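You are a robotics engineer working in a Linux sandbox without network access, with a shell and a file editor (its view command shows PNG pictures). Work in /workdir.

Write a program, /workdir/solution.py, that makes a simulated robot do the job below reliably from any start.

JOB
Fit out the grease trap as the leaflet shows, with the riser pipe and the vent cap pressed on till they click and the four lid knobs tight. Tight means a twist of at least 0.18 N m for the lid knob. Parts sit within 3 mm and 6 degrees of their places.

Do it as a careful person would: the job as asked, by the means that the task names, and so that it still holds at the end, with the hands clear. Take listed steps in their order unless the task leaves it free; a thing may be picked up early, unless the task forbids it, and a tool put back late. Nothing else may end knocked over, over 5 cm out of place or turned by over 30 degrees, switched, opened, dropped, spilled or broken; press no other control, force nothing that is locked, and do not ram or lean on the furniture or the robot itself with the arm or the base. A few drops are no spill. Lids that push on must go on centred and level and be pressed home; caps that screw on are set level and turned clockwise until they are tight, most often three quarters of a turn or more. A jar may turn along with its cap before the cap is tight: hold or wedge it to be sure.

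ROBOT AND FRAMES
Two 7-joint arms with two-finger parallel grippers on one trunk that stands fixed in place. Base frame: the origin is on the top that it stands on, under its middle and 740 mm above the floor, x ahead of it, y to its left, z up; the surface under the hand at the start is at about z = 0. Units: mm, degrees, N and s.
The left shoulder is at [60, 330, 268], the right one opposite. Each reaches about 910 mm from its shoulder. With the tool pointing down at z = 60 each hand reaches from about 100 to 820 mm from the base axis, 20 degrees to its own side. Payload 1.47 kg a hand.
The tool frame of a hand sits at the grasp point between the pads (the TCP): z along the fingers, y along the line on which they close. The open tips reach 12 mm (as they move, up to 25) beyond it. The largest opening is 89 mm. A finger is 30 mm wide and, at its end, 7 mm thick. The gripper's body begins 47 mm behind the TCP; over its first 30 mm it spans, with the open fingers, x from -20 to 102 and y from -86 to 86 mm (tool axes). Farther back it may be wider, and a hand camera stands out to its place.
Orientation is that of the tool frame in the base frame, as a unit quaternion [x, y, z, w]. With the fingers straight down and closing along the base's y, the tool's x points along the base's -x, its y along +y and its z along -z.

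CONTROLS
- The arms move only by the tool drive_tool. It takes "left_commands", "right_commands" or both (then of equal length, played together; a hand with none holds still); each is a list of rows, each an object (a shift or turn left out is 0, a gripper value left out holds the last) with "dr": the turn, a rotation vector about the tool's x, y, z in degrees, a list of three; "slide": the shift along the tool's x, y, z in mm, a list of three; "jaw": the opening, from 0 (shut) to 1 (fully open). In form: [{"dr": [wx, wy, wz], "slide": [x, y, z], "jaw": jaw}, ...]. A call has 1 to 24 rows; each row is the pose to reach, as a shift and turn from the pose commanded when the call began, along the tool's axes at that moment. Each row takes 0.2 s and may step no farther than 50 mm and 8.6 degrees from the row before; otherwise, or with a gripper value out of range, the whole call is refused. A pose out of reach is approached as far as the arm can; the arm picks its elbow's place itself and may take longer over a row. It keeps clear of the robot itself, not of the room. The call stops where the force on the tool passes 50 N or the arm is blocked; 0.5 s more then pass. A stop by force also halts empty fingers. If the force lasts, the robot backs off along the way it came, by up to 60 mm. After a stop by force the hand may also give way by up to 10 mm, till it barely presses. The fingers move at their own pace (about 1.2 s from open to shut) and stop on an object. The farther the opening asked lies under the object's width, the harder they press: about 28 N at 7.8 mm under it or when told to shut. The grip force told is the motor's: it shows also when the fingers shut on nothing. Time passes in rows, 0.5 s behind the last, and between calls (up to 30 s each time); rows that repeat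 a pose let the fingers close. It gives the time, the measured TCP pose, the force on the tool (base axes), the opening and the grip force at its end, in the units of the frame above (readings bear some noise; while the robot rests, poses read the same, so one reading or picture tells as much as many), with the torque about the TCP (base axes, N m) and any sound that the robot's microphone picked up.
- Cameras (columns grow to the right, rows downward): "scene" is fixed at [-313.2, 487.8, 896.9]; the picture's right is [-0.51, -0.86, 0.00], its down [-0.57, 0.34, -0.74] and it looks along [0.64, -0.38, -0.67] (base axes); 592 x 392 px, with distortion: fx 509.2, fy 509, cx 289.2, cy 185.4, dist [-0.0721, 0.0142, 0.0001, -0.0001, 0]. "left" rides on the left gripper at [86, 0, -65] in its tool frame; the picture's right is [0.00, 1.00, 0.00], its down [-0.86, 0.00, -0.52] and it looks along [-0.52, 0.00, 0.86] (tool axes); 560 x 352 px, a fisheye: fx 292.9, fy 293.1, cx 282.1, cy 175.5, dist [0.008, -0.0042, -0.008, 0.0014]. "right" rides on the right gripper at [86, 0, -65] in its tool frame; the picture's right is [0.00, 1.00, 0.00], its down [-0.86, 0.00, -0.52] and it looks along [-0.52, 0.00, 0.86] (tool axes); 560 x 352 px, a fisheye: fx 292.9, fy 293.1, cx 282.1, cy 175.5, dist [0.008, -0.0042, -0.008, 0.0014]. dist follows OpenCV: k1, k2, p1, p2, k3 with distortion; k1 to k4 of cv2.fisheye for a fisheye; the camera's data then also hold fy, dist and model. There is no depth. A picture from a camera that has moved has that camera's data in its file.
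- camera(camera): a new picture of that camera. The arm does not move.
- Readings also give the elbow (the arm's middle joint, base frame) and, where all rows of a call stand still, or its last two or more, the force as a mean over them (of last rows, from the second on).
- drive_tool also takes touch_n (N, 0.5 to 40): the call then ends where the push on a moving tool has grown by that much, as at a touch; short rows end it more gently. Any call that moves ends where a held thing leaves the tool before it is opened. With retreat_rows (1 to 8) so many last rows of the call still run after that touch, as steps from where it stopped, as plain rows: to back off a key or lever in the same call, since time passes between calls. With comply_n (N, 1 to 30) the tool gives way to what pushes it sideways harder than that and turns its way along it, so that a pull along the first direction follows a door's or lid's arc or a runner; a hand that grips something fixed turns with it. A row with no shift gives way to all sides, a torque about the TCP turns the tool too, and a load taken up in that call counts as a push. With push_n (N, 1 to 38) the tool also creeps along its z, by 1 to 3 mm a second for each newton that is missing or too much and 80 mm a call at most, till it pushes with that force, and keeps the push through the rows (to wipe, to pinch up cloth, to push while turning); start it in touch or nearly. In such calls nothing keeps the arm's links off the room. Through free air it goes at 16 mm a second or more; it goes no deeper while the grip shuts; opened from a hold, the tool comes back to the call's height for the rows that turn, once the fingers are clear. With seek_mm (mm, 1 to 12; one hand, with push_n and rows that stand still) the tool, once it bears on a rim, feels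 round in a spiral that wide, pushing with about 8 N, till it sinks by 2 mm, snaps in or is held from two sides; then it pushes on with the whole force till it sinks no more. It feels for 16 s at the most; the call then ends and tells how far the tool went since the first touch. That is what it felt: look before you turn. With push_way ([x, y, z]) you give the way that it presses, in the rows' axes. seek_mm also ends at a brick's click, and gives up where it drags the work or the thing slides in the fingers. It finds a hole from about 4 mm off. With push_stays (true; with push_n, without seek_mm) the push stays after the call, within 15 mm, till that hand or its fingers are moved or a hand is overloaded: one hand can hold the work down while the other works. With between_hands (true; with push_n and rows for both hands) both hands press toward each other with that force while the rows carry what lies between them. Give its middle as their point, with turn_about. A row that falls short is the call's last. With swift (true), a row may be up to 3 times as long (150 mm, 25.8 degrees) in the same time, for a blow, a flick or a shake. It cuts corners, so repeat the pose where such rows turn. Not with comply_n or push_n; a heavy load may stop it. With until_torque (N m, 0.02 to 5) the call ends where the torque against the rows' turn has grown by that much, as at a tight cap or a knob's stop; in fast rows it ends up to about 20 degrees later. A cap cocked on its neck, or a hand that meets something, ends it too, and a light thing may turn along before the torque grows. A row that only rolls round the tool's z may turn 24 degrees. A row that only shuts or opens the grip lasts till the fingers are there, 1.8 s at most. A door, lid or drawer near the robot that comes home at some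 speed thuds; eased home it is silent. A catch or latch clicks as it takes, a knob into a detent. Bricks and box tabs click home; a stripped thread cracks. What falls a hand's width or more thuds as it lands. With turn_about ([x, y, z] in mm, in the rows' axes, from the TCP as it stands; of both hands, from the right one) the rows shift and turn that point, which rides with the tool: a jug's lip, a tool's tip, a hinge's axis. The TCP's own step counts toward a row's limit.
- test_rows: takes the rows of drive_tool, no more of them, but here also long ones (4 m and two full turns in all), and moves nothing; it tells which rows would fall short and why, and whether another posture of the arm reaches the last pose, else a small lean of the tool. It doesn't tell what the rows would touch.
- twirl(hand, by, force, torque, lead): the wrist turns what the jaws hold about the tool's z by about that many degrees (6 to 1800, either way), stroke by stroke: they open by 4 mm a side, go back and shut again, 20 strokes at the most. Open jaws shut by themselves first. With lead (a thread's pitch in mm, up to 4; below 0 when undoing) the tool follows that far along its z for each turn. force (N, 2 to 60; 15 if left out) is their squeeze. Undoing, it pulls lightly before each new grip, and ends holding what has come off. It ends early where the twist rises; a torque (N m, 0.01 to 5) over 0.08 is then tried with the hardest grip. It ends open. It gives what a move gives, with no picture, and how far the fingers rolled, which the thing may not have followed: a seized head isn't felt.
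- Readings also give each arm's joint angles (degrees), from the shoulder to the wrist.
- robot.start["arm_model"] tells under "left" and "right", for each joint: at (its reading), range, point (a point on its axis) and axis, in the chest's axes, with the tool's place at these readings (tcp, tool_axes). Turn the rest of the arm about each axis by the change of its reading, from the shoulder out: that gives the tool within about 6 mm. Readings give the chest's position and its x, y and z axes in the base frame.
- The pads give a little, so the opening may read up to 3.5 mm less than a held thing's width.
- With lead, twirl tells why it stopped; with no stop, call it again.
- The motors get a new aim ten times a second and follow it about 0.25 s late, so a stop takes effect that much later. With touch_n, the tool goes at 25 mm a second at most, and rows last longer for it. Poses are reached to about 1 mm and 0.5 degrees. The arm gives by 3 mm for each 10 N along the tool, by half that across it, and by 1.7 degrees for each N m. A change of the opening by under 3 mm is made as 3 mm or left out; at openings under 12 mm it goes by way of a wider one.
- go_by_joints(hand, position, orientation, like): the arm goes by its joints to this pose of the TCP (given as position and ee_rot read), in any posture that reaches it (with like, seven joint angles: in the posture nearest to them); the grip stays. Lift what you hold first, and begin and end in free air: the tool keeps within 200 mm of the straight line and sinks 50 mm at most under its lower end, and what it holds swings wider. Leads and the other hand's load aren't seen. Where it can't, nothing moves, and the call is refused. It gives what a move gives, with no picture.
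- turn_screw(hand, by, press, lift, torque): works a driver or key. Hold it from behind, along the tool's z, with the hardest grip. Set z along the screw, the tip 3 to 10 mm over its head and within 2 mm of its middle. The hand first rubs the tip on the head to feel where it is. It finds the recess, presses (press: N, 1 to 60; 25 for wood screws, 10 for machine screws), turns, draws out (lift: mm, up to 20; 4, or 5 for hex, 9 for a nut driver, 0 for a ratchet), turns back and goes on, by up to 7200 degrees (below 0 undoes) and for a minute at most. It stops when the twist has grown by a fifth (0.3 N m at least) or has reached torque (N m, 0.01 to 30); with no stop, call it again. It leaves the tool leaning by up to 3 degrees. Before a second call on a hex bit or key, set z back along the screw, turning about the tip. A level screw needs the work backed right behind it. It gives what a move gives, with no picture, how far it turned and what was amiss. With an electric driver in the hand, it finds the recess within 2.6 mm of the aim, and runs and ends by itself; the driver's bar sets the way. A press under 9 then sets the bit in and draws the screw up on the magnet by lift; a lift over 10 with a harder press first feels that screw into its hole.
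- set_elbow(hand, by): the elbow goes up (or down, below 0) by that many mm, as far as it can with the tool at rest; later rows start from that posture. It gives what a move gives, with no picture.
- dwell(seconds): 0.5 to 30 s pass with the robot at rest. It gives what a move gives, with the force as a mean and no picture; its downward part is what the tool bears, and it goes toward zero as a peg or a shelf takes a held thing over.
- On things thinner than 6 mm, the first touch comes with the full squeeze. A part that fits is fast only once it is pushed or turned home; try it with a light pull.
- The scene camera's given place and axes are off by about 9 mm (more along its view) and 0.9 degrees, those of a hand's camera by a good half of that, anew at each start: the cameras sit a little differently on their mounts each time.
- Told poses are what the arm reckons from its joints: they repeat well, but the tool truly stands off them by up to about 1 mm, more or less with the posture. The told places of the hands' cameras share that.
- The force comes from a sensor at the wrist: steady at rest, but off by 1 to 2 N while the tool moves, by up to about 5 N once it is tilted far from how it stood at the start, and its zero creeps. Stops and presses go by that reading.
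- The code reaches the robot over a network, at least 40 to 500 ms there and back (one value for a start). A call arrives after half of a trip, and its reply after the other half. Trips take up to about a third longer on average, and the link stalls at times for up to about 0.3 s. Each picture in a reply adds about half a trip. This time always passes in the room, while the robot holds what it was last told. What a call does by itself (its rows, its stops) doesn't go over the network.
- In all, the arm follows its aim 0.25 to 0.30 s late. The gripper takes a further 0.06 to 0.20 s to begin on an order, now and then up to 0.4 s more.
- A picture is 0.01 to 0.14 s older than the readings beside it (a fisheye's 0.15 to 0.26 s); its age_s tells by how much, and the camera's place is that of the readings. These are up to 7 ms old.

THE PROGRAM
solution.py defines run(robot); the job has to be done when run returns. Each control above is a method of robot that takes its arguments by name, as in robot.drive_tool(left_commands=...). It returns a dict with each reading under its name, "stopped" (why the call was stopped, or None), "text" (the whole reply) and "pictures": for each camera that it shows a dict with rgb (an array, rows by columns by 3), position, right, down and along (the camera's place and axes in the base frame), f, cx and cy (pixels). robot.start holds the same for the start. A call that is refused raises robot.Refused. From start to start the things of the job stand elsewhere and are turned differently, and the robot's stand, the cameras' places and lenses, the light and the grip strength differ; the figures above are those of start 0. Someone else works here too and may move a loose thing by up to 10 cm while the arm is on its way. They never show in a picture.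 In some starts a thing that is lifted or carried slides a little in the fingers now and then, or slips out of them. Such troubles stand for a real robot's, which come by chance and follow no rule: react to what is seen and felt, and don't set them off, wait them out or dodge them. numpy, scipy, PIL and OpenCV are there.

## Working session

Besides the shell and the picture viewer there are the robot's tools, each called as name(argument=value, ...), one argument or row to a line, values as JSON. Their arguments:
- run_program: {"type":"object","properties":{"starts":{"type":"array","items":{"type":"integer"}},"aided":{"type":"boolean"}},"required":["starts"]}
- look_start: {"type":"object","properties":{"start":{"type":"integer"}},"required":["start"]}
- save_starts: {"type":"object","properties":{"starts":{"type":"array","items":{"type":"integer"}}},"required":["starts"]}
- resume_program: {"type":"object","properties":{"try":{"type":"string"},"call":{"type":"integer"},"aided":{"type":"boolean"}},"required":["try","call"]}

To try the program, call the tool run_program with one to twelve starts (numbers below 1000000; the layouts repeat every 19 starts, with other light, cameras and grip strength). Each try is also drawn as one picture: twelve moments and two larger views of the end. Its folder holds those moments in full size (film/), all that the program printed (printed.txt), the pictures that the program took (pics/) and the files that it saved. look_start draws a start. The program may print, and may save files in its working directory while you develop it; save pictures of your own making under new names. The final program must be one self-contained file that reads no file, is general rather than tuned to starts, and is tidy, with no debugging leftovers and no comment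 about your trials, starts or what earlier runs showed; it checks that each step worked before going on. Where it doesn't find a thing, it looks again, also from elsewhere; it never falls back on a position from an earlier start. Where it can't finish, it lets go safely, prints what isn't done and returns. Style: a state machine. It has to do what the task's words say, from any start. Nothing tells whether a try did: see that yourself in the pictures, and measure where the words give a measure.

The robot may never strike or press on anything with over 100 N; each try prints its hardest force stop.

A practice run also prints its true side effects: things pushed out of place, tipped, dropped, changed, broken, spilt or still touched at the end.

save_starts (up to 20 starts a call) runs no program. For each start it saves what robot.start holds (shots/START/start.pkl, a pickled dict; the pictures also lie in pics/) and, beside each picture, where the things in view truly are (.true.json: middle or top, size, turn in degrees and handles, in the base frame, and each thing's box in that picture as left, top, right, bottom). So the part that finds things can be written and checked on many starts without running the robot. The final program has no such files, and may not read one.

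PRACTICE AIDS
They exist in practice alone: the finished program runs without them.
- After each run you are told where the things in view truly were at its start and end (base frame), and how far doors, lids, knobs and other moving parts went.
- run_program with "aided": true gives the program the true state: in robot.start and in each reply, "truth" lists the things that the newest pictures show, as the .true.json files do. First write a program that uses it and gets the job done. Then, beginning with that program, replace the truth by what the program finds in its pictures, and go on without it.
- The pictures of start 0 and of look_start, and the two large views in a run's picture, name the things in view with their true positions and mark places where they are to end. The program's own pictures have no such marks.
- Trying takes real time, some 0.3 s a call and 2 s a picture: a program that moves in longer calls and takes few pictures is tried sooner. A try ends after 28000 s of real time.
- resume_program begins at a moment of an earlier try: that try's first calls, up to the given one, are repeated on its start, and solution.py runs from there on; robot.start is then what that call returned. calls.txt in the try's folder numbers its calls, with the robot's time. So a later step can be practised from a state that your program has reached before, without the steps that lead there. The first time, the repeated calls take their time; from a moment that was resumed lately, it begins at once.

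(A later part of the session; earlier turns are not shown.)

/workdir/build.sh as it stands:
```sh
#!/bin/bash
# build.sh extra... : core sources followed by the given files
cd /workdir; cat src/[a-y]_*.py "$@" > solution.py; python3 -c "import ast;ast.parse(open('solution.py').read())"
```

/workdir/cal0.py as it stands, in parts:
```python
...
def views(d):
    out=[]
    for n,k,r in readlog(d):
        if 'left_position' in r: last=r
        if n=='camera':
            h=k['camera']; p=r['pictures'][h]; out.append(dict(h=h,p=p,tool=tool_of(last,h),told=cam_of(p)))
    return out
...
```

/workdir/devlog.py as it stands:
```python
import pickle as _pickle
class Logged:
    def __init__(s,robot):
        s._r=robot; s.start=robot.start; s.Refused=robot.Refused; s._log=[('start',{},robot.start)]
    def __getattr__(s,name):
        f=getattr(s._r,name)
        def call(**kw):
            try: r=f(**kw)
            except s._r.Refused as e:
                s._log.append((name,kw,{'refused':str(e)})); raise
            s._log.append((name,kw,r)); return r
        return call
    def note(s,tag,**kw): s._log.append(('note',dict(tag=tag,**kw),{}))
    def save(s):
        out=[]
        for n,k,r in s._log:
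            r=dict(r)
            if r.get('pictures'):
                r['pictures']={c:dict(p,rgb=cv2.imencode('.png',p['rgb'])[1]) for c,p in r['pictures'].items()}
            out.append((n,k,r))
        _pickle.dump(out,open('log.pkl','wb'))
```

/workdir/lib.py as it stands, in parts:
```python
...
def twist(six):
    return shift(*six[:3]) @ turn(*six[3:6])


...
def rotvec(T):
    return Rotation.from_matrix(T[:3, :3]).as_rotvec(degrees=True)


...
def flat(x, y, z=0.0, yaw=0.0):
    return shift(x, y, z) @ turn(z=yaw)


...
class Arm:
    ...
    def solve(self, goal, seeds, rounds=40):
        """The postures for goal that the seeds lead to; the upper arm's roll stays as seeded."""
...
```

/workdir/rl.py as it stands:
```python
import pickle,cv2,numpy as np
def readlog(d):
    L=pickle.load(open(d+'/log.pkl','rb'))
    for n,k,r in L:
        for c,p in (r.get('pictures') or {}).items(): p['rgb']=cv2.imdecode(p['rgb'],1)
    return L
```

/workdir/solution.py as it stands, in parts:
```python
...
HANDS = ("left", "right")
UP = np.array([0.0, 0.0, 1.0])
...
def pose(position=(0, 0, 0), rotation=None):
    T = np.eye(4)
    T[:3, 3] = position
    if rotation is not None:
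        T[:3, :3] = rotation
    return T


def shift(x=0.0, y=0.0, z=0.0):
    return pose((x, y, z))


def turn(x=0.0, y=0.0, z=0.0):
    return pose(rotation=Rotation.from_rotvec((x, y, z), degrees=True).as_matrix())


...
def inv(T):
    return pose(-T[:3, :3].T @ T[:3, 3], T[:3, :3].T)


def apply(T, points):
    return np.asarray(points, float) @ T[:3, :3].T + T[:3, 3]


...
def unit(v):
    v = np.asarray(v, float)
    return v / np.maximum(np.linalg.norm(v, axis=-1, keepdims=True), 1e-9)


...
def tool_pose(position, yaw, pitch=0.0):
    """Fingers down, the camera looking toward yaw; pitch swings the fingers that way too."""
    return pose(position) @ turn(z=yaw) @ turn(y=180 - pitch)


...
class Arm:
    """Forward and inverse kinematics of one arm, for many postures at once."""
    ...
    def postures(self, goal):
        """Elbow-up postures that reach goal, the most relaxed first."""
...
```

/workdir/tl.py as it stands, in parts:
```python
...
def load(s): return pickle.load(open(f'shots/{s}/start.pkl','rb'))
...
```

run_program(
  starts=[0],
)

```text
start 0: the program ran to its end; ended at 46 s after 43 calls; force stops 0; side effects: none; picture: runs/008_start0/film.png
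truly, at the start (base frame, mm): grease trap tank middle [335.0, -60.0, 67.0], turned -90.0 degrees; inlet baffle middle [396.0, 345.0, 59.0], turned -78.0 degrees; outlet baffle middle [407.0, 296.0, 57.0], turned -78.0 degrees; strainer basket middle [430.0, 209.0, 59.0], turned -78.0 degrees; trap lid middle [319.0, -395.0, 38.0], turned -131.0 degrees; riser pipe middle [317.0, 165.0, 34.0], turned -78.0 degrees; lid knob middle [512.0, 418.0, 10.0], turned 38.0 degrees; lid knob middle [236.0, 443.0, 10.0], turned -21.0 degrees; lid knob middle [199.0, 313.0, 18.0], turned -61.0 degrees; lid knob middle [467.0, 81.0, 10.0], turned 60.0 degrees; vent cap middle [305.0, 222.0, 18.0], turned 53.0 degrees; leaflet middle [603.0, -60.0, 133.0], turned -90.0 degrees; trap parts board middle [355.0, 250.0, 17.0], turned -78.0 degrees
truly, at the end (base frame, mm): grease trap tank middle [335.0, -60.0, 67.0], turned -90.0 degrees; inlet baffle middle [396.0, 345.0, 59.0], turned -78.0 degrees; outlet baffle middle [407.0, 296.0, 57.0], turned -78.0 degrees; strainer basket middle [430.0, 209.0, 59.0], turned -78.0 degrees; trap lid middle [319.0, -395.0, 38.0], turned -131.0 degrees; riser pipe middle [317.0, 165.0, 34.0], turned -78.0 degrees; lid knob middle [512.0, 418.0, 10.0], turned 38.0 degrees; lid knob middle [236.0, 443.0, 10.0], turned -21.0 degrees; lid knob middle [199.0, 313.0, 18.0], turned -61.0 degrees; lid knob middle [467.0, 81.0, 10.0], turned 60.0 degrees; vent cap middle [305.0, 222.0, 18.0], turned 53.0 degrees; trap parts board middle [355.0, 250.0, 17.0], turned -78.0 degrees; orange work t-shirt middle [312.0, -668.0, 44.0], its own corners (two of the hem, then the upper outer ends) [[320.0, -762.0, 3.0], [294.0, -658.0, 2.0], [441.0, -749.0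, 12.0], [253.0, -737.0, 1.0]], the middle of its top edge [344.0, -558.0, 5.0], 12% lying open
[-0.06  0.34] [ 0.02 -0.  ] [0. 0. 0.] [0.1 0.  0.1] [0.2, 0.2, -0.1] [-0.2, 0.2, 0.0]
[ 0.11 -0.61] [-0.01  0.04] [ 0.6 -0.1 -0.6] [ 0.2 -0.1 -0.3] [0.0, 0.2, 0.0] [0.0, 0.1, 0.0]
[0.02 0.02] [-0.01 -0.02] [-0.2  0.2  0.1] [-0.1  0.1  0. ] [0.1, -0.4, 0.3] [0.0, -0.2, 0.1]
[-0.45  0.43] [-0.01  0.01] [-0.4 -0.8  0.2] [-0.1 -0.9 -0.1] [-0.2, 0.1, 0.1] [-0.3, 0.0, 0.1]
[0.01 0.13] [-0.01 -0.03] [ 0.2 -0.3 -0.1] [ 0.2 -0.4 -0.2] [-0.1, 0.3, -0.1] [-0.3, 0.2, -0.2]
[-2.67  0.19] [0.03 0.01] [-0.5 -0.5 -0.5] [ 0.   0.3 -0.3] [-0.3, -0.7, -0.6] [0.2, 0.1, -0.1]
[0.6  0.09] [0.   0.03] [0.  0.3 0. ] [0.  0.4 0.1] [-0.1, -0.1, 0.0] [-0.2, 0.0, 0.1]
```

```bash
cd /workdir
cat > t_meas.py <<'E'
def run(robot):
    robot=Logged(robot)
    try: go(robot)
    finally: robot.save()
def go(robot):
    A={h:Arm(robot.start,h) for h in HANDS}
    def goto(h,T):
        for q in A[h].postures(T)[:3]:
            try: return robot.go_by_joints(hand=h,position=list(T[:3,3]),orientation=list(Rotation.from_matrix(T[:3,:3]).as_quat()),like=list(q))
            except robot.Refused: pass
        print('no',T[:3,3])
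    def park(h): goto(h,tool_pose((60,A[h].side*680,400),A[h].side*-90))
    def snap(h,tag,p,yaw,pitch=0):
        if goto(h,tool_pose(p,yaw,pitch)): robot.dwell(seconds=0.5); robot.note(tag); robot.camera(camera=h)
    park('right')
    for h in HANDS:
        s=A[h].side
        for x,y,z,yaw,pitch in [(300,120,380,90,0),(450,0,380,180,0),(470,340,380,180,0),(420,680,380,200,0),(280,560,380,90,-15),(300,480,380,270,-5),(330,100,380,270,-15),(300,200,360,35,-20)]:
            snap(h,'survey',(x,s*y,z),s*yaw,pitch)
        if h=='left':
            for yaw in (60,150,240,320): snap(h,'baffle',(400,320,175),yaw)
            for yaw in (60,150,240,320): snap(h,'basket',(425,215,190),yaw)
            for yaw in (60,150,240): snap(h,'riser',(310,195,160),yaw)
            snap(h,'riser',(290,190,160),180,30)
            snap(h,'up',(400,400,220),180)
            for yaw in (110,200): snap(h,'knob',(512,430,150),yaw)
            snap(h,'knob',(512,440,70),200); snap(h,'knob',(540,445,70),215,30)
            snap(h,'up',(450,450,260),180)
        else:
            for yaw in (-60,-120,-180,-270): snap(h,'tank',(335,-60,270),yaw)
            for p,yaw in (((335,-140,190),-90),((335,-140,190),-180),((335,-140,190),-270),((335,0,190),-90),((335,0,190),-180),((335,0,190),-270),((290,-170,180),-180),((380,50,180),-40)): snap(h,'tank',p,yaw)
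            snap(h,'up',(335,-250,250),-180)
            for yaw in (-40,-130,-220,-310): snap(h,'lid',(319,-395,200),yaw)
            for yaw in (-130,-220): snap(h,'lid',(290,-430,120),yaw)
            snap(h,'up',(335,-350,250),-180)
        park(h)
E
./build.sh devlog.py t_meas.py; cp solution.py /tmp/meas_solution.py
cat > src/b_shapes.py <<'E'


# ---------------------------------------------------------------------------
# Solids, for hiding and for keeping clear
# ---------------------------------------------------------------------------

@dataclass
class Solid:
    """A box, or a cylinder about its z."""
    frame: np.ndarray
    half: np.ndarray
    round: bool = False

    def moved(self, T):
        return Solid(T @ self.frame, self.half, self.round)

    def distance(self, points):
        p = np.abs((points - self.frame[:3, 3]) @ self.frame[:3, :3])
        if self.round:
            d = np.stack([np.hypot(p[..., 0], p[..., 1]) - self.half[0], p[..., 2] - self.half[2]], axis=-1)
        else:
            d = p - self.half
        return np.linalg.norm(np.maximum(d, 0), axis=-1) + np.minimum(d.max(axis=-1), 0)

    def hides(self, points, eye, grow=0.0):
        """Which of the points this solid, made larger by grow, hides from eye."""
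        origin = (eye - self.frame[:3, 3]) @ self.frame[:3, :3]
        way = (points - eye) @ self.frame[:3, :3] + 1e-9
        half = np.maximum(self.half + grow, 0.2)
        a, b = (-half - origin) / way, (half - origin) / way
        enter, leave = np.minimum(a, b).max(axis=-1), np.maximum(a, b).min(axis=-1)
        if self.round:
            square = way[..., 0] ** 2 + way[..., 1] ** 2
            middle = -(way[..., :2] @ origin[:2]) / square
            reach = np.sqrt(np.maximum(middle ** 2 - (origin[:2] @ origin[:2] - half[0] ** 2) / square, 0))
            enter, leave = np.maximum(enter, middle - reach), np.minimum(leave, middle + reach)
        return np.maximum(enter, 0) < np.minimum(leave, 1)

    def skin(self, step):
        """Points on the surface, about step apart."""
        ticks = [np.linspace(-h, h, int(np.ceil(2 * h / step)) + 1) for h in self.half]
        p = np.stack(np.meshgrid(*ticks, indexing="ij"), axis=-1).reshape(-1, 3)
        p = p[np.any(np.abs(p) > self.half - 1e-6, axis=1)]
        if self.round:
            p[:, :2] = unit(p[:, :2]) * np.abs(p[:, :2]).max(axis=1, keepdims=True)
        return apply(self.frame, p)


def box(x, y, z):
    """A box from its ranges; a single number n stands for -n to n."""
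    low, high = np.array([(-r, r) if np.isscalar(r) else sorted(r) for r in (x, y, z)], float).T
    return Solid(pose((low + high) / 2), (high - low) / 2)


def cylinder(radius, z, x=0.0, y=0.0):
    return Solid(shift(x, y, (z[0] + z[1]) / 2), np.array([radius, radius, (z[1] - z[0]) / 2]), True)


def rod(a, b, radius):
    a, b = np.array(a, float), np.array(b, float)
    axis = Rotation.align_vectors([b - a], [UP])[0].as_matrix()
    return Solid(pose((a + b) / 2, axis), np.array([radius, radius, np.linalg.norm(b - a) / 2]), True)


def moved(solids, T):
    return [solid.moved(T) for solid in solids]


def skin(solids, step):
    return np.concatenate([solid.skin(step) for solid in solids])


def clearance(points, solids, limit=40.0):
    """The least distance from the points to the solids and the table, up to limit."""
    points = points.reshape(-1, 3)
    low, high = points.min(axis=0), points.max(axis=0)
    least = limit
    for solid in solids:
        centre, extent = solid.frame[:3, 3], np.abs(solid.frame[:3, :3]) @ solid.half + least
        if np.all((centre + extent > low) & (centre - extent < high)):
            near = points[np.all(np.abs(points - centre) < extent, axis=1)]
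            if len(near):
                least = min(least, solid.distance(near).min())
    return least


# ---------------------------------------------------------------------------
# Edges, as rows of a point and the edge's direction there
# ---------------------------------------------------------------------------

def line(a, b, step=4.0):
    a, b = np.array(a, float), np.array(b, float)
    count = max(2, int(np.linalg.norm(b - a) / step))
    share = (np.arange(count)[:, None] + 0.5) / count
    return np.hstack([a + share * (b - a), np.tile(unit(b - a), (count, 1))])


def rectangle(x, y, z, step=4.0):
    corners = [(-x, -y, z), (x, -y, z), (x, y, z), (-x, y, z)]
    return np.vstack([line(corners[i - 1], corners[i], step) for i in range(4)])


def ring(radius, z, x=0.0, y=0.0, count=32):
    a = np.linspace(0, 2 * np.pi, count, endpoint=False)
    return np.column_stack([x + radius * np.cos(a), y + radius * np.sin(a), z + 0 * a, -np.sin(a), np.cos(a), 0 * a])


def wireframe(solid, step=3.0):
    edges = []
    for axis in range(3):
        for signs in itertools.product((-1, 1), repeat=2):
            ends = [np.insert(signs, axis, end) * solid.half for end in (-1, 1)]
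            edges.append(line(*apply(solid.frame, ends), step))
    return np.vstack(edges)


def flanks(solid, eye, step=2.0):
    """The two straight outlines of a cylinder as seen from eye."""
    local = apply(inv(solid.frame), eye)
    radius, length = solid.half[0], solid.half[2]
    spread = np.arccos(min(1.0, radius / max(np.hypot(*local[:2]), 1e-6)))
    edges = []
    for a in np.arctan2(local[1], local[0]) + np.array([-spread, spread]):
        ends = [(radius * np.cos(a), radius * np.sin(a), z) for z in (-length, length)]
        edges.append(line(*apply(solid.frame, ends), step))
    return np.vstack(edges)


# ---------------------------------------------------------------------------
# The gripper, in its tool frame
# ---------------------------------------------------------------------------

FULL_OPENING = 88.9
NOMINAL_MOUNT = shift(86, 0, -65) @ turn(y=-31.2) @ turn(z=90)


def tip_depth(opening):
    """How far the finger tips reach beyond the TCP; they swing on 55 mm links."""
    return float(np.sqrt(55 ** 2 - (opening / 2 - 8.5) ** 2) - 29.8)


def fingers(opening):
    inner, tip = opening / 2, tip_depth(opening)
    knuckle = np.interp(opening, (0, 40, 89), (54, 71, 87))
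    solids = []
    for s in (-1, 1):
        solids += [box(16, (s * inner, s * (inner + 7.5)), (tip - 14, tip)),
                   box(16, (s * inner, s * (inner + 14)), (tip - 42, tip - 14)),
                   box(20, (s * inner, s * (inner + 27)), (tip - 57, tip - 40)),
                   box(20, (s * inner, s * knuckle), (tip - 100, tip - 55))]
    return solids


PALM = [box(26, 54, (-70, -46)), box(38, 54, (-160, -70)), box((-61, -37), 18, (-122, -82)),
        rod((37, 0, -125), (86, 0, -90), 8), cylinder(52, (-250, -160)),
        box(16, 16, (-30, 2)).moved(NOMINAL_MOUNT)]
E
```

```text
(no output)
```

run_program(
  starts=[38],
)

```text
start 38: the program ran to its end; ended at 302 s after 165 calls; force stops 0; side effects: none; picture: runs/009_start38/film.png
truly, at the start (base frame, mm): grease trap tank middle [335.0, -60.0, 67.0], turned -90.0 degrees; inlet baffle middle [397.0, 345.0, 59.0], turned -78.0 degrees; outlet baffle middle [407.0, 296.0, 57.0], turned -78.0 degrees; strainer basket middle [431.0, 209.0, 59.0], turned -78.0 degrees; trap lid middle [319.0, -395.0, 38.0], turned -132.0 degrees; riser pipe middle [317.0, 165.0, 34.0], turned -78.0 degrees; lid knob middle [512.0, 418.0, 10.0], turned 38.0 degrees; lid knob middle [237.0, 443.0, 10.0], turned -21.0 degrees; lid knob middle [199.0, 313.0, 18.0], turned -61.0 degrees; lid knob middle [467.0, 80.0, 10.0], turned 60.0 degrees; vent cap middle [305.0, 221.0, 18.0], turned 53.0 degrees; leaflet middle [603.0, -60.0, 133.0], turned -90.0 degrees; trap parts board middle [356.0, 250.0, 17.0], turned -78.0 degrees; trap lid board middle [358.0, -370.0, 9.0], turned -83.0 degrees
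truly, at the end (base frame, mm): grease trap tank middle [335.0, -60.0, 67.0], turned -90.0 degrees; inlet baffle middle [397.0, 345.0, 59.0], turned -78.0 degrees; outlet baffle middle [407.0, 296.0, 57.0], turned -78.0 degrees; strainer basket middle [431.0, 209.0, 59.0], turned -78.0 degrees; trap lid middle [319.0, -395.0, 38.0], turned -132.0 degrees; riser pipe middle [317.0, 165.0, 34.0], turned -78.0 degrees; lid knob middle [512.0, 418.0, 10.0], turned 38.0 degrees; lid knob middle [237.0, 443.0, 10.0], turned -21.0 degrees; lid knob middle [199.0, 313.0, 18.0], turned -61.0 degrees; lid knob middle [467.0, 80.0, 10.0], turned 60.0 degrees; vent cap middle [305.0, 221.0, 18.0], turned 53.0 degrees; orange work t-shirt middle [312.0, -668.0, 44.0], its own corners (two of the hem, then the upper outer ends) [[320.0, -762.0, 3.0], [294.0, -658.0, 2.0], [441.0, -749.0, 12.0], [253.0, -737.0, 1.0]], the middle of its top edge [344.0, -558.0, 5.0], 12% lying open
```

```bash
cd /workdir; cat > src/d_view.py <<'E'


# ---------------------------------------------------------------------------
# Hand cameras and their pictures
# ---------------------------------------------------------------------------

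WOOD = np.array([1.20, 1.0, 0.77])          # the table's colour under white light


class Camera:
    """A fisheye on a gripper; its mount and colour balance are refined by calibrate()."""

    def __init__(self, picture):
        self.focal = np.array([picture["f"], picture["fy"]])
        self.centre = np.array([picture["cx"], picture["cy"]])
        self.series = np.r_[np.asarray(picture["dist"])[::-1], 1.0]
        self.size = np.array(picture["rgb"].shape[1::-1])
        self.mount = NOMINAL_MOUNT
        self.gains = np.ones(3)

    def pixels(self, points):
        radius = np.hypot(points[..., 0], points[..., 1]) + 1e-9
        angle = np.arctan2(radius, points[..., 2])
        bent = angle * np.polyval(self.series, np.minimum(angle, 1.3) ** 2)
        return self.centre + self.focal * points[..., :2] * (bent / radius)[..., None]

    def rays(self, pixels):
        xy = (pixels - self.centre) / self.focal
        angle = bent = np.linalg.norm(xy, axis=-1, keepdims=True) + 1e-9
        for _ in range(4):
            angle = bent / np.polyval(self.series, angle ** 2)
        return np.concatenate([xy * np.sin(angle) / bent, np.cos(angle)], axis=-1)

    def covers(self, pixels, border=3):
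        inside = np.all((pixels > border) & (pixels < self.size - 1 - border), axis=-1)
        return inside & (np.linalg.norm((pixels - self.centre) / self.focal, axis=-1) < 1.02)


def sample(image, pixels):
    shape = pixels.shape[:-1]
    grid = pixels.reshape(-1, shape[-1], 2).astype(np.float32)
    values = cv2.remap(image, grid, None, cv2.INTER_LINEAR, borderMode=cv2.BORDER_REPLICATE)
    return values.reshape(shape + image.shape[2:])


class View:
    """One picture, with the tool pose and opening it was taken at."""

    def __init__(self, camera, rgb, tool, opening):
        self.camera, self.rgb, self.tool, self.opening = camera, rgb, tool, opening
        self.gripper = moved(fingers(opening) + PALM[:1], tool)

    @property
    def eye(self):
        return self.tool @ self.camera.mount

    def project(self, points):
        return self.camera.pixels(apply(inv(self.eye), points))

    def on_plane(self, pixels, z):
        eye = self.eye
        way = self.camera.rays(np.asarray(pixels, float)) @ eye[:3, :3].T
        return eye[:3, 3] + way * (z - eye[2, 3]) / way[..., 2:]

    def sees(self, points, solids=(), grow=1.5):
        """Which points are in the picture and hidden neither by the gripper nor by the solids."""
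        seen = self.camera.covers(self.project(points))
        for solid in [*self.gripper, *solids]:
            seen[seen] = ~solid.hides(points[seen], self.eye[:3, 3], grow)
        return seen

    def clear_pixels(self, solids=(), depth_plane=None, grow=2.5):
        """A mask of the pixels that show neither the gripper nor the solids."""
        grid = np.stack(np.meshgrid(*(np.arange(1, n, 3) for n in self.camera.size)), axis=-1).astype(float)
        eye = self.eye
        far = eye[:3, 3] + 1500 * self.camera.rays(grid) @ eye[:3, :3].T
        clear = self.camera.covers(grid)
        for solid in [*self.gripper, *solids]:
            clear[clear] = ~solid.hides(far[clear], eye[:3, 3], grow)
        return cv2.resize(clear.astype(np.float32), tuple(self.camera.size))

    @property
    def tones(self):
        """The picture in logarithms of balanced colour."""
        smooth = cv2.GaussianBlur(self.rgb.astype(np.float32), (0, 0), 0.7)
        return np.log(smooth * self.camera.gains.astype(np.float32) + 12)


def plane_grid(z, step, x=(-80, 720), y=(-960, 960)):
    X, Y = np.meshgrid(np.arange(*x, step), np.arange(*y, step), indexing="ij")
    return np.stack([X, Y, np.full(X.shape, z)], axis=-1).astype(float)


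def search_edges(view, tones, edges, reach):
    """Looks across each predicted edge for the nearest strong one.

    Gives the pixels found, the normals, and a strength from 0 to 1."""
    pixels = view.project(edges[:, :3])
    along = unit(view.project(edges[:, :3] + 0.5 * edges[:, 3:]) - pixels)
    normal = along[:, ::-1] * (-1, 1)
    offsets = np.arange(-reach - 1.5, reach + 1.51, 0.5)
    across = pixels[:, None] + offsets[:, None] * normal[:, None]
    profile = sum(sample(tones, across + side * along[:, None]) for side in (-1.2, 0, 1.2)) / 3
    change = profile[:, 4:] - profile[:, :-4]
    grey = change.mean(axis=-1)
    slope = np.sqrt(grey ** 2 + 1.5 * ((change - grey[..., None]) ** 2).sum(axis=-1))
    peak = (slope[:, 1:-1] >= slope[:, :-2]) & (slope[:, 1:-1] > slope[:, 2:])
    strength = slope[:, 1:-1] ** 2 / (slope[:, 1:-1] ** 2 + 0.12 ** 2)
    best = np.argmax(peak * strength * np.exp(-(offsets[3:-3] / reach) ** 2), axis=1)
    rows = np.arange(len(edges))
    a, b, c = (slope[rows, best + k] for k in range(3))
    offset = offsets[3:-3][best] + 0.25 * np.clip((a - c) / np.minimum(a - 2 * b + c, -1e-6), -1, 1)
    return pixels + offset[:, None] * normal, normal, (peak * strength)[rows, best]


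# ---------------------------------------------------------------------------
# Calibration of a hand camera against the table's grain and its own fingers
# ---------------------------------------------------------------------------

def balance_colours(camera, views):
    """Wood is the most common warm colour around the robot; it serves as the colour reference."""
    grid = plane_grid(0, 12, (0, 640), (-450, 450)).reshape(-1, 3)
    colours = np.vstack([sample(v.rgb, v.project(grid[v.sees(grid)])[None])[0] for v in views]).astype(float)
    colours = colours[(colours.max(axis=1) < 250) & (colours.min(axis=1) > 50)]
    warmth = colours[:, 0] / colours[:, 2]
    low, high = np.percentile(warmth, (60, 88))
    wood = colours[(warmth >= low) & (warmth <= high)]
    camera.gains = WOOD / np.median(wood / wood[:, 1:2], axis=0)


def is_wood(tones):
    red, blue = tones[..., 0] - tones[..., 1], tones[..., 1] - tones[..., 2]
    return (red > 0.03) & (red < 0.33) & (blue > 0.06) & (blue < 0.55)


def match_grain(views, reach, step=1.5, half=10):
    """Spots on the table that two views both show, as rows (view, view, pixel, pixel)."""
    grid = plane_grid(0, step)
    maps = []
    for view in views:
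        pixels = view.project(grid)
        tones = sample(view.tones, pixels)
        steep = unit(view.eye[:3, 3] - grid)[..., 2] > 0.55
        usable = (sample(view.clear_pixels(), pixels) > 0.99) & steep & is_wood(cv2.blur(tones, (5, 5)))
        usable = cv2.erode(usable.astype(np.uint8), np.ones((2 * half + 1,) * 2))
        edge = half + reach + 1
        usable[:edge] = usable[-edge:] = usable[:, :edge] = usable[:, -edge:] = 0
        grain = tones[..., 1] + tones[..., 2]
        maps.append((cv2.GaussianBlur(grain, (0, 0), 0.8) - cv2.GaussianBlur(grain, (0, 0), 4), usable))
    matches = []
    for i, j in itertools.combinations(range(len(views)), 2):
        spots = cv2.goodFeaturesToTrack(maps[i][0], 50, 0.02, 14, mask=maps[i][1] & maps[j][1], blockSize=7)
        for col, row in [] if spots is None else spots[:, 0].astype(int):
            patch, field_ = (maps[k][0][row - n:row + n + 1, col - n:col + n + 1] for k, n in ((i, half), (j, half + reach)))
            score = cv2.matchTemplate(field_, patch, cv2.TM_CCOEFF_NORMED)
            r, c = np.unravel_index(score.argmax(), score.shape)
            if score[r, c] < 0.75 or min(r, c) == 0 or max(r, c) == 2 * reach:
                continue
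            n = score[r - 1:r + 2, c - 1:c + 2].astype(float)
            mixed = (n[2, 2] + n[0, 0] - n[0, 2] - n[2, 0]) / 4
            curve = np.array([[n[2, 1] + n[0, 1] - 2 * n[1, 1], mixed], [mixed, n[1, 2] + n[1, 0] - 2 * n[1, 1]]])
            if np.linalg.eigvalsh(curve)[1] < -0.02:
                move = np.array([r, c]) - reach - np.linalg.solve(curve, [n[2, 1] - n[0, 1], n[1, 2] - n[1, 0]]) / 2
                spot = grid[row, col]
                matches.append([i, j, *views[i].project(spot), *views[j].project(spot + [*move * step, 0])])
    return np.array(matches).reshape(-1, 6)


def finger_outline(opening, p=(12.2, 11.0, -15.0, 7.0, 0.0)):
    """The straight outlines of the open fingers as the camera sees them."""
    edges = []
    for s in (-1, 1):
        inner = s * opening / 2
        edges += [line((16, inner + 3 * s, p[0]), (16, inner + 6 * s, p[0]), 0.4),
                  line((10, inner + s * p[4], p[1]), (-10, inner + s * p[4], p[1]), 1.5),
                  line((p[2], inner + s * p[4], 6), (p[2], inner + s * p[4], -10), 1.5),
                  line((16, inner + p[3] * s, 10), (16, inner + p[3] * s, 1), 1.0)]
    return np.vstack(edges)


def calibrate(camera, views, outline=finger_outline):
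    """Refines the camera's mount; gives the median mismatch on the table in mm."""
    balance_colours(camera, views)
    tools = np.array([view.tool for view in views])
    blend = View(camera, np.percentile([view.rgb for view in views], 75, axis=0), np.eye(4), views[0].opening)
    edges = outline(np.mean([view.opening for view in views]))
    six = np.zeros(6)
    for reach, finger_reach in ((13, 0), (4, 7), (0, 3)):
        if reach:
            matches = match_grain(views, reach)
            pairs = [(matches[:, k].astype(int), camera.rays(matches[:, 2 + 2 * k:4 + 2 * k])) for k in (0, 1)]
        found, normal, strength = search_edges(blend, blend.tones, edges, max(finger_reach, 1))

        def misfit(six):
            mount = NOMINAL_MOUNT @ twist(six)
            spots = []
            for index, rays in pairs:
                eyes = (tools @ mount)[index]
                way = (eyes[:, :3, :3] @ rays[..., None])[..., 0]
                spots.append(eyes[:, :2, 3] - way[:, :2] * eyes[:, 2:3, 3] / way[:, 2:])
            off = np.sum((camera.pixels(apply(inv(mount), edges[:, :3])) - found) * normal, axis=1)
            return np.r_[(spots[0] - spots[1]).ravel(), off * strength * bool(finger_reach), six / [60, 60, 60, 6, 6, 6]]

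        weights = np.r_[np.full(2 * len(matches), min(1, 100 / max(len(matches), 1))), np.ones(len(edges) + 6)]
        fit = least_squares(misfit, six, f_scale=0.7,
                            loss=lambda z: weights * np.array([np.log1p(z), 1 / (1 + z), -1 / (1 + z) ** 2]))
        six = fit.x
        camera.mount = NOMINAL_MOUNT @ twist(six)
    return np.median(np.abs(fit.fun[:2 * len(matches)])) if len(matches) > 40 else np.inf
E
cat > mklib.sh <<'E'
cd /workdir; cat src/[a-y]_*.py > lib.py
E
cat > dv.py <<'E'
import os; os.system('sh /workdir/mklib.sh')
from lib import *
from rl import readlog
import pickle,time,sys
np.set_printoptions(suppress=True,precision=2,linewidth=170)
def tool_of(r,h): return pose(r[h+'_position'],Rotation.from_quat(r[h+'_ee_rot']).as_matrix())
def dataset(d,cal=True):
    L=readlog(d); cams={h:Camera(L[0][2]['pictures'][h]) for h in HANDS}; V=[]; note={}; truth=None
    for n,k,r in L:
        if 'left_position' in r: last=r
        if n=='note':
            note=k
            if k['tag']=='truth': truth=k['things']
        if n=='camera' and k['camera'] in HANDS:
            h=k['camera']; v=View(cams[h],r['pictures'][h]['rgb'],tool_of(last,h),last[h+'_opening']); v.hand=h; v.note=note; v.tag=note.get('tag'); v.truth=r.get('truth'); V.append(v)
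    if cal:
        f=d+'/cal.pkl'
        if not os.path.exists(f):
            for h in HANDS: calibrate(cams[h],[v for v in V if v.hand==h and v.tag=='survey'])
            pickle.dump({h:(c.mount,c.gains) for h,c in cams.items()},open(f,'wb'))
        for h,(m,g) in pickle.load(open(f,'rb')).items(): cams[h].mount,cams[h].gains=m,g
    return V,cams,truth,L
def six(T): return np.r_[T[:3,3],rotvec(T)]
DS=[f'runs/007_start{s}' for s in [0,1,3,4,5,6,7,10,13,17]]
E
cat > cal3.py <<'E'
from dv import *
import lib
# table-only calibration, then the finger outline's parameters in each
P=[]
for d in DS+['runs/009_start38']:
    V,cams,_,_=dataset(d,False)
    for h in HANDS:
        vs=[v for v in V if v.hand==h and v.tag=='survey']; c=cams[h]; t=time.time()
        e=calibrate(c,vs,lambda o: finger_outline(o)[:1]+[0,0,500,0,0,0])
        blend=View(c,np.percentile([v.rgb for v in vs],75,axis=0),np.eye(4),88.9); o=np.mean([v.opening for v in vs])
        x=np.array([12.2,11,-15,7,0.])
        for reach in (8,5,3):
            E=lambda x: finger_outline(o,(*x[:4],0))+[0,x[4],0,0,0,0]
            f,n,s=search_edges(blend,blend.tones,E(x),reach)
            r=least_squares(lambda x: np.sum((blend.project(E(x)[:,:3])-f)*n,1)*s,x,loss='soft_l1',f_scale=0.3); x=r.x
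        print(d[-7:],h[0],round(e,2),six(inv(NOMINAL_MOUNT)@c.mount),c.gains,x,np.abs(r.fun).mean().round(2),round(time.time()-t,1)); P.append(x)
print(np.mean(P,0),np.median(P,0),np.std(P,0))
E
python3 cal3.py
```

```text
_start0 l 0.75 [ 1.53  1.91 -8.47  0.22  0.17  0.68] [1.03 1.   0.95] [  9.05   9.14 -13.31   7.28   1.88] 0.08 2.1
_start0 r 0.62 [ 2.02 -1.24  8.69  0.16 -0.01 -0.1 ] [1.02 1.   0.95] [  8.67  10.13 -14.19   6.12  -0.33] 0.14 2.0
_start1 l 0.54 [ 3.6   2.36 -3.44  0.54  0.17 -0.05] [1.12 1.   0.88] [  8.99  10.45 -14.45   6.31   0.9 ] 0.1 2.1
_start1 r 0.5 [ 1.29  0.76 -5.8   0.72 -0.41 -0.62] [1.12 1.   0.91] [  9.72  10.48 -13.99   6.9    0.68] 0.05 1.9
_start3 l 0.52 [-4.69 -4.62  1.14 -0.28  0.13 -0.61] [1.11 1.   0.92] [  9.67  10.94 -14.36   6.36   0.36] 0.17 2.0
_start3 r 0.45 [ 5.86 -0.47  6.03  0.04  0.26 -0.34] [1.08 1.   0.92] [  9.69  11.06 -14.51   6.39   0.59] 0.09 2.0
_start4 l 0.44 [ 3.29  1.4   7.   -0.52 -0.5   0.03] [1.05 1.   0.96] [  8.54  10.05 -14.42   6.07   1.61] 0.16 2.1
_start4 r 0.51 [ 0.98  6.    3.53 -0.46  0.2  -0.11] [1.05 1.   0.96] [  9.27  10.77 -14.3    6.33  -0.35] 0.09 1.9
_start5 l 0.51 [-4.93  1.84  9.22 -0.22  0.26  0.1 ] [1.09 1.   0.96] [  9.4   11.23 -14.82   6.1    1.17] 0.08 2.0
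_start5 r 0.46 [-4.34 -1.92 -5.19 -0.26  0.09 -0.53] [1.06 1.   0.97] [  9.48  10.06 -13.36   6.65   0.86] 0.07 1.9
_start6 l 0.42 [ 1.34  3.63  4.85  0.27 -0.23 -0.03] [1.06 1.   0.94] [  8.71  10.07 -14.13   6.37   0.93] 0.15 1.9
_start6 r 0.37 [ 3.02  1.53 -4.64  0.04  0.48 -0.04] [1.03 1.   0.93] [  8.66   9.48 -13.95   6.88   0.37] 0.09 1.9
_start7 l 0.55 [-3.56  2.94 -3.55 -0.54  0.38  0.14] [1.09 1.   0.84] [  8.57   9.15 -13.62   7.06   0.47] 0.14 2.1
_start7 r 0.59 [-2.48  0.69  3.13 -0.49  0.37 -0.44] [1.01 1.   0.92] [  9.03  10.2  -14.04   6.51   0.25] 0.1 2.0
start10 l 0.41 [ 3.08  1.93 -0.23  0.04  0.13  0.21] [1.06 1.   0.93] [  8.14   9.37 -14.25   6.45   0.8 ] 0.09 2.0
start10 r 0.46 [-1.63  0.19  2.01  0.38 -0.17  0.31] [1.27 1.   0.83] [  8.87  10.61 -14.81   6.19   0.79] 0.1 2.0
start13 l 0.43 [ 3.03 -3.79  1.99  0.36  0.26  0.5 ] [1.1  1.   0.91] [  9.17  10.83 -14.61   6.     0.9 ] 0.12 2.0
start13 r 0.57 [-2.74 -4.01 11.14  0.12  0.22  0.09] [1.09 1.   0.91] [  9.45  10.73 -14.46   6.38   0.71] 0.08 2.0
start17 l 0.43 [-5.41 -5.19 -5.01 -0.57 -0.15  0.59] [1.06 1.   0.95] [  8.99  10.08 -14.03   6.55   0.51] 0.12 2.0
start17 r 0.5 [-4.41 -1.18  2.25 -0.3   0.02 -0.17] [1.14 1.   0.88] [  9.23  10.08 -13.8    6.76   0.34] 0.06 1.9
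start38 l 0.46 [-1.45 -6.98 -8.26 -0.09 -0.25 -0.22] [1.11 1.   0.93] [  8.98  10.31 -14.34   6.33   0.62] 0.08 2.0
start38 r 0.57 [ 0.32  2.22  4.89  0.34  0.13 -0.19] [1.1  1.   0.91] [  8.99  10.58 -14.57   6.25   0.48] 0.09 1.9
[  9.06  10.26 -14.2    6.47   0.66] [  9.01  10.25 -14.27   6.37   0.65] [0.4  0.57 0.4  0.33 0.5 ]
```

```bash
cd /workdir; python3 - <<'E'
import re
s=open('src/d_view.py').read()
a=s.index('def finger_outline'); b=s.index('def calibrate')
s=s[:a]+'''def finger_outline(opening):
    """The straight outlines of the open fingers as the camera sees them."""
    edges = []
    for s in (-1, 1):
        pad = s * opening / 2 + 0.6
        edges += [line((16, pad + 3 * s, 9.05), (16, pad + 6 * s, 9.05), 0.4),
                  line((10, pad, 10.3), (-10, pad, 10.3), 1.5),
                  line((-14.25, pad, 6), (-14.25, pad, -10), 1.5),
                  line((16, pad + 6.4 * s, 8), (16, pad + 6.4 * s, 0), 1.0)]
    return np.vstack(edges)


'''+s[b:]
s=s.replace("def calibrate(camera, views, outline=finger_outline):","def calibrate(camera, views):").replace("edges = outline(","edges = finger_outline(")
open('src/d_view.py','w').write(s)
E
cat >> dv.py <<'E'
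def rect(v,T,ra,rb,res,grid=20,gain=1):
    # plane z=0 of T
    A,B=np.meshgrid(np.arange(ra[0],ra[1],res*np.sign(ra[1]-ra[0])),np.arange(rb[0],rb[1],res*np.sign(rb[1]-rb[0])))
    uv=v.project(apply(T,np.stack([A,B,0*A],-1))).astype(np.float32)
    im=cv2.remap(v.rgb,uv,None,cv2.INTER_CUBIC)[...,::-1].copy()
    im=(255*(im/255.)**(1/gain)).astype(np.uint8); ov=im.copy()
    for x in range(-1000,1000,grid):
        i=np.argmin(abs(A[0]-x))
        if abs(A[0,i]-x)<res: cv2.line(ov,(i,0),(i,9999),(255,255,0),1); cv2.putText(im,str(x),(i+1,10),0,0.33,(0,0,255),1)
        i=np.argmin(abs(B[:,0]-x))
        if abs(B[i,0]-x)<res: cv2.line(ov,(0,i),(9999,i),(255,255,0),1); cv2.putText(im,str(x),(0,i-1),0,0.33,(0,0,255),1)
    return cv2.addWeighted(im,0.8,ov,0.2,0)
def grid(ims,c,name='v.png'):
    h=max(i.shape[0] for i in ims); w=max(i.shape[1] for i in ims)
    ims=[np.pad(i,((0,h-i.shape[0]),(0,w-i.shape[1]),(0,0))) for i in ims]
    while len(ims)%c: ims.append(ims[0]*0)
    cv2.imwrite('/workdir/'+name,np.vstack([np.hstack(ims[k:k+c]) for k in range(0,len(ims),c)]))
E
python3 -c "
from dv import *
V,c,_,_=dataset('runs/009_start38')
print([six(inv(NOMINAL_MOUNT)@x.mount) for x in c.values()])
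t=[v for v in V if v.tag=='tank']; T=flat(335,-60,0,-90); print(len(t))
grid([rect(t[0],T@shift(z=120),(-150,150),(105,-105),0.36),rect(t[2],T@shift(z=120),(-150,150),(105,-105),0.36),rect(t[5],T@turn(x=90),(-30,150),(140,-5),0.25,10),rect(t[2],T@shift(y=-66)@turn(x=90),(-130,130),(140,-5),0.32,10)],2)
"
```

```text
[array([-1.48, -7.05, -8.28, -0.1 , -0.25, -0.22]), array([ 0.45,  2.13,  4.63,  0.33,  0.13, -0.2 ])]
12
```

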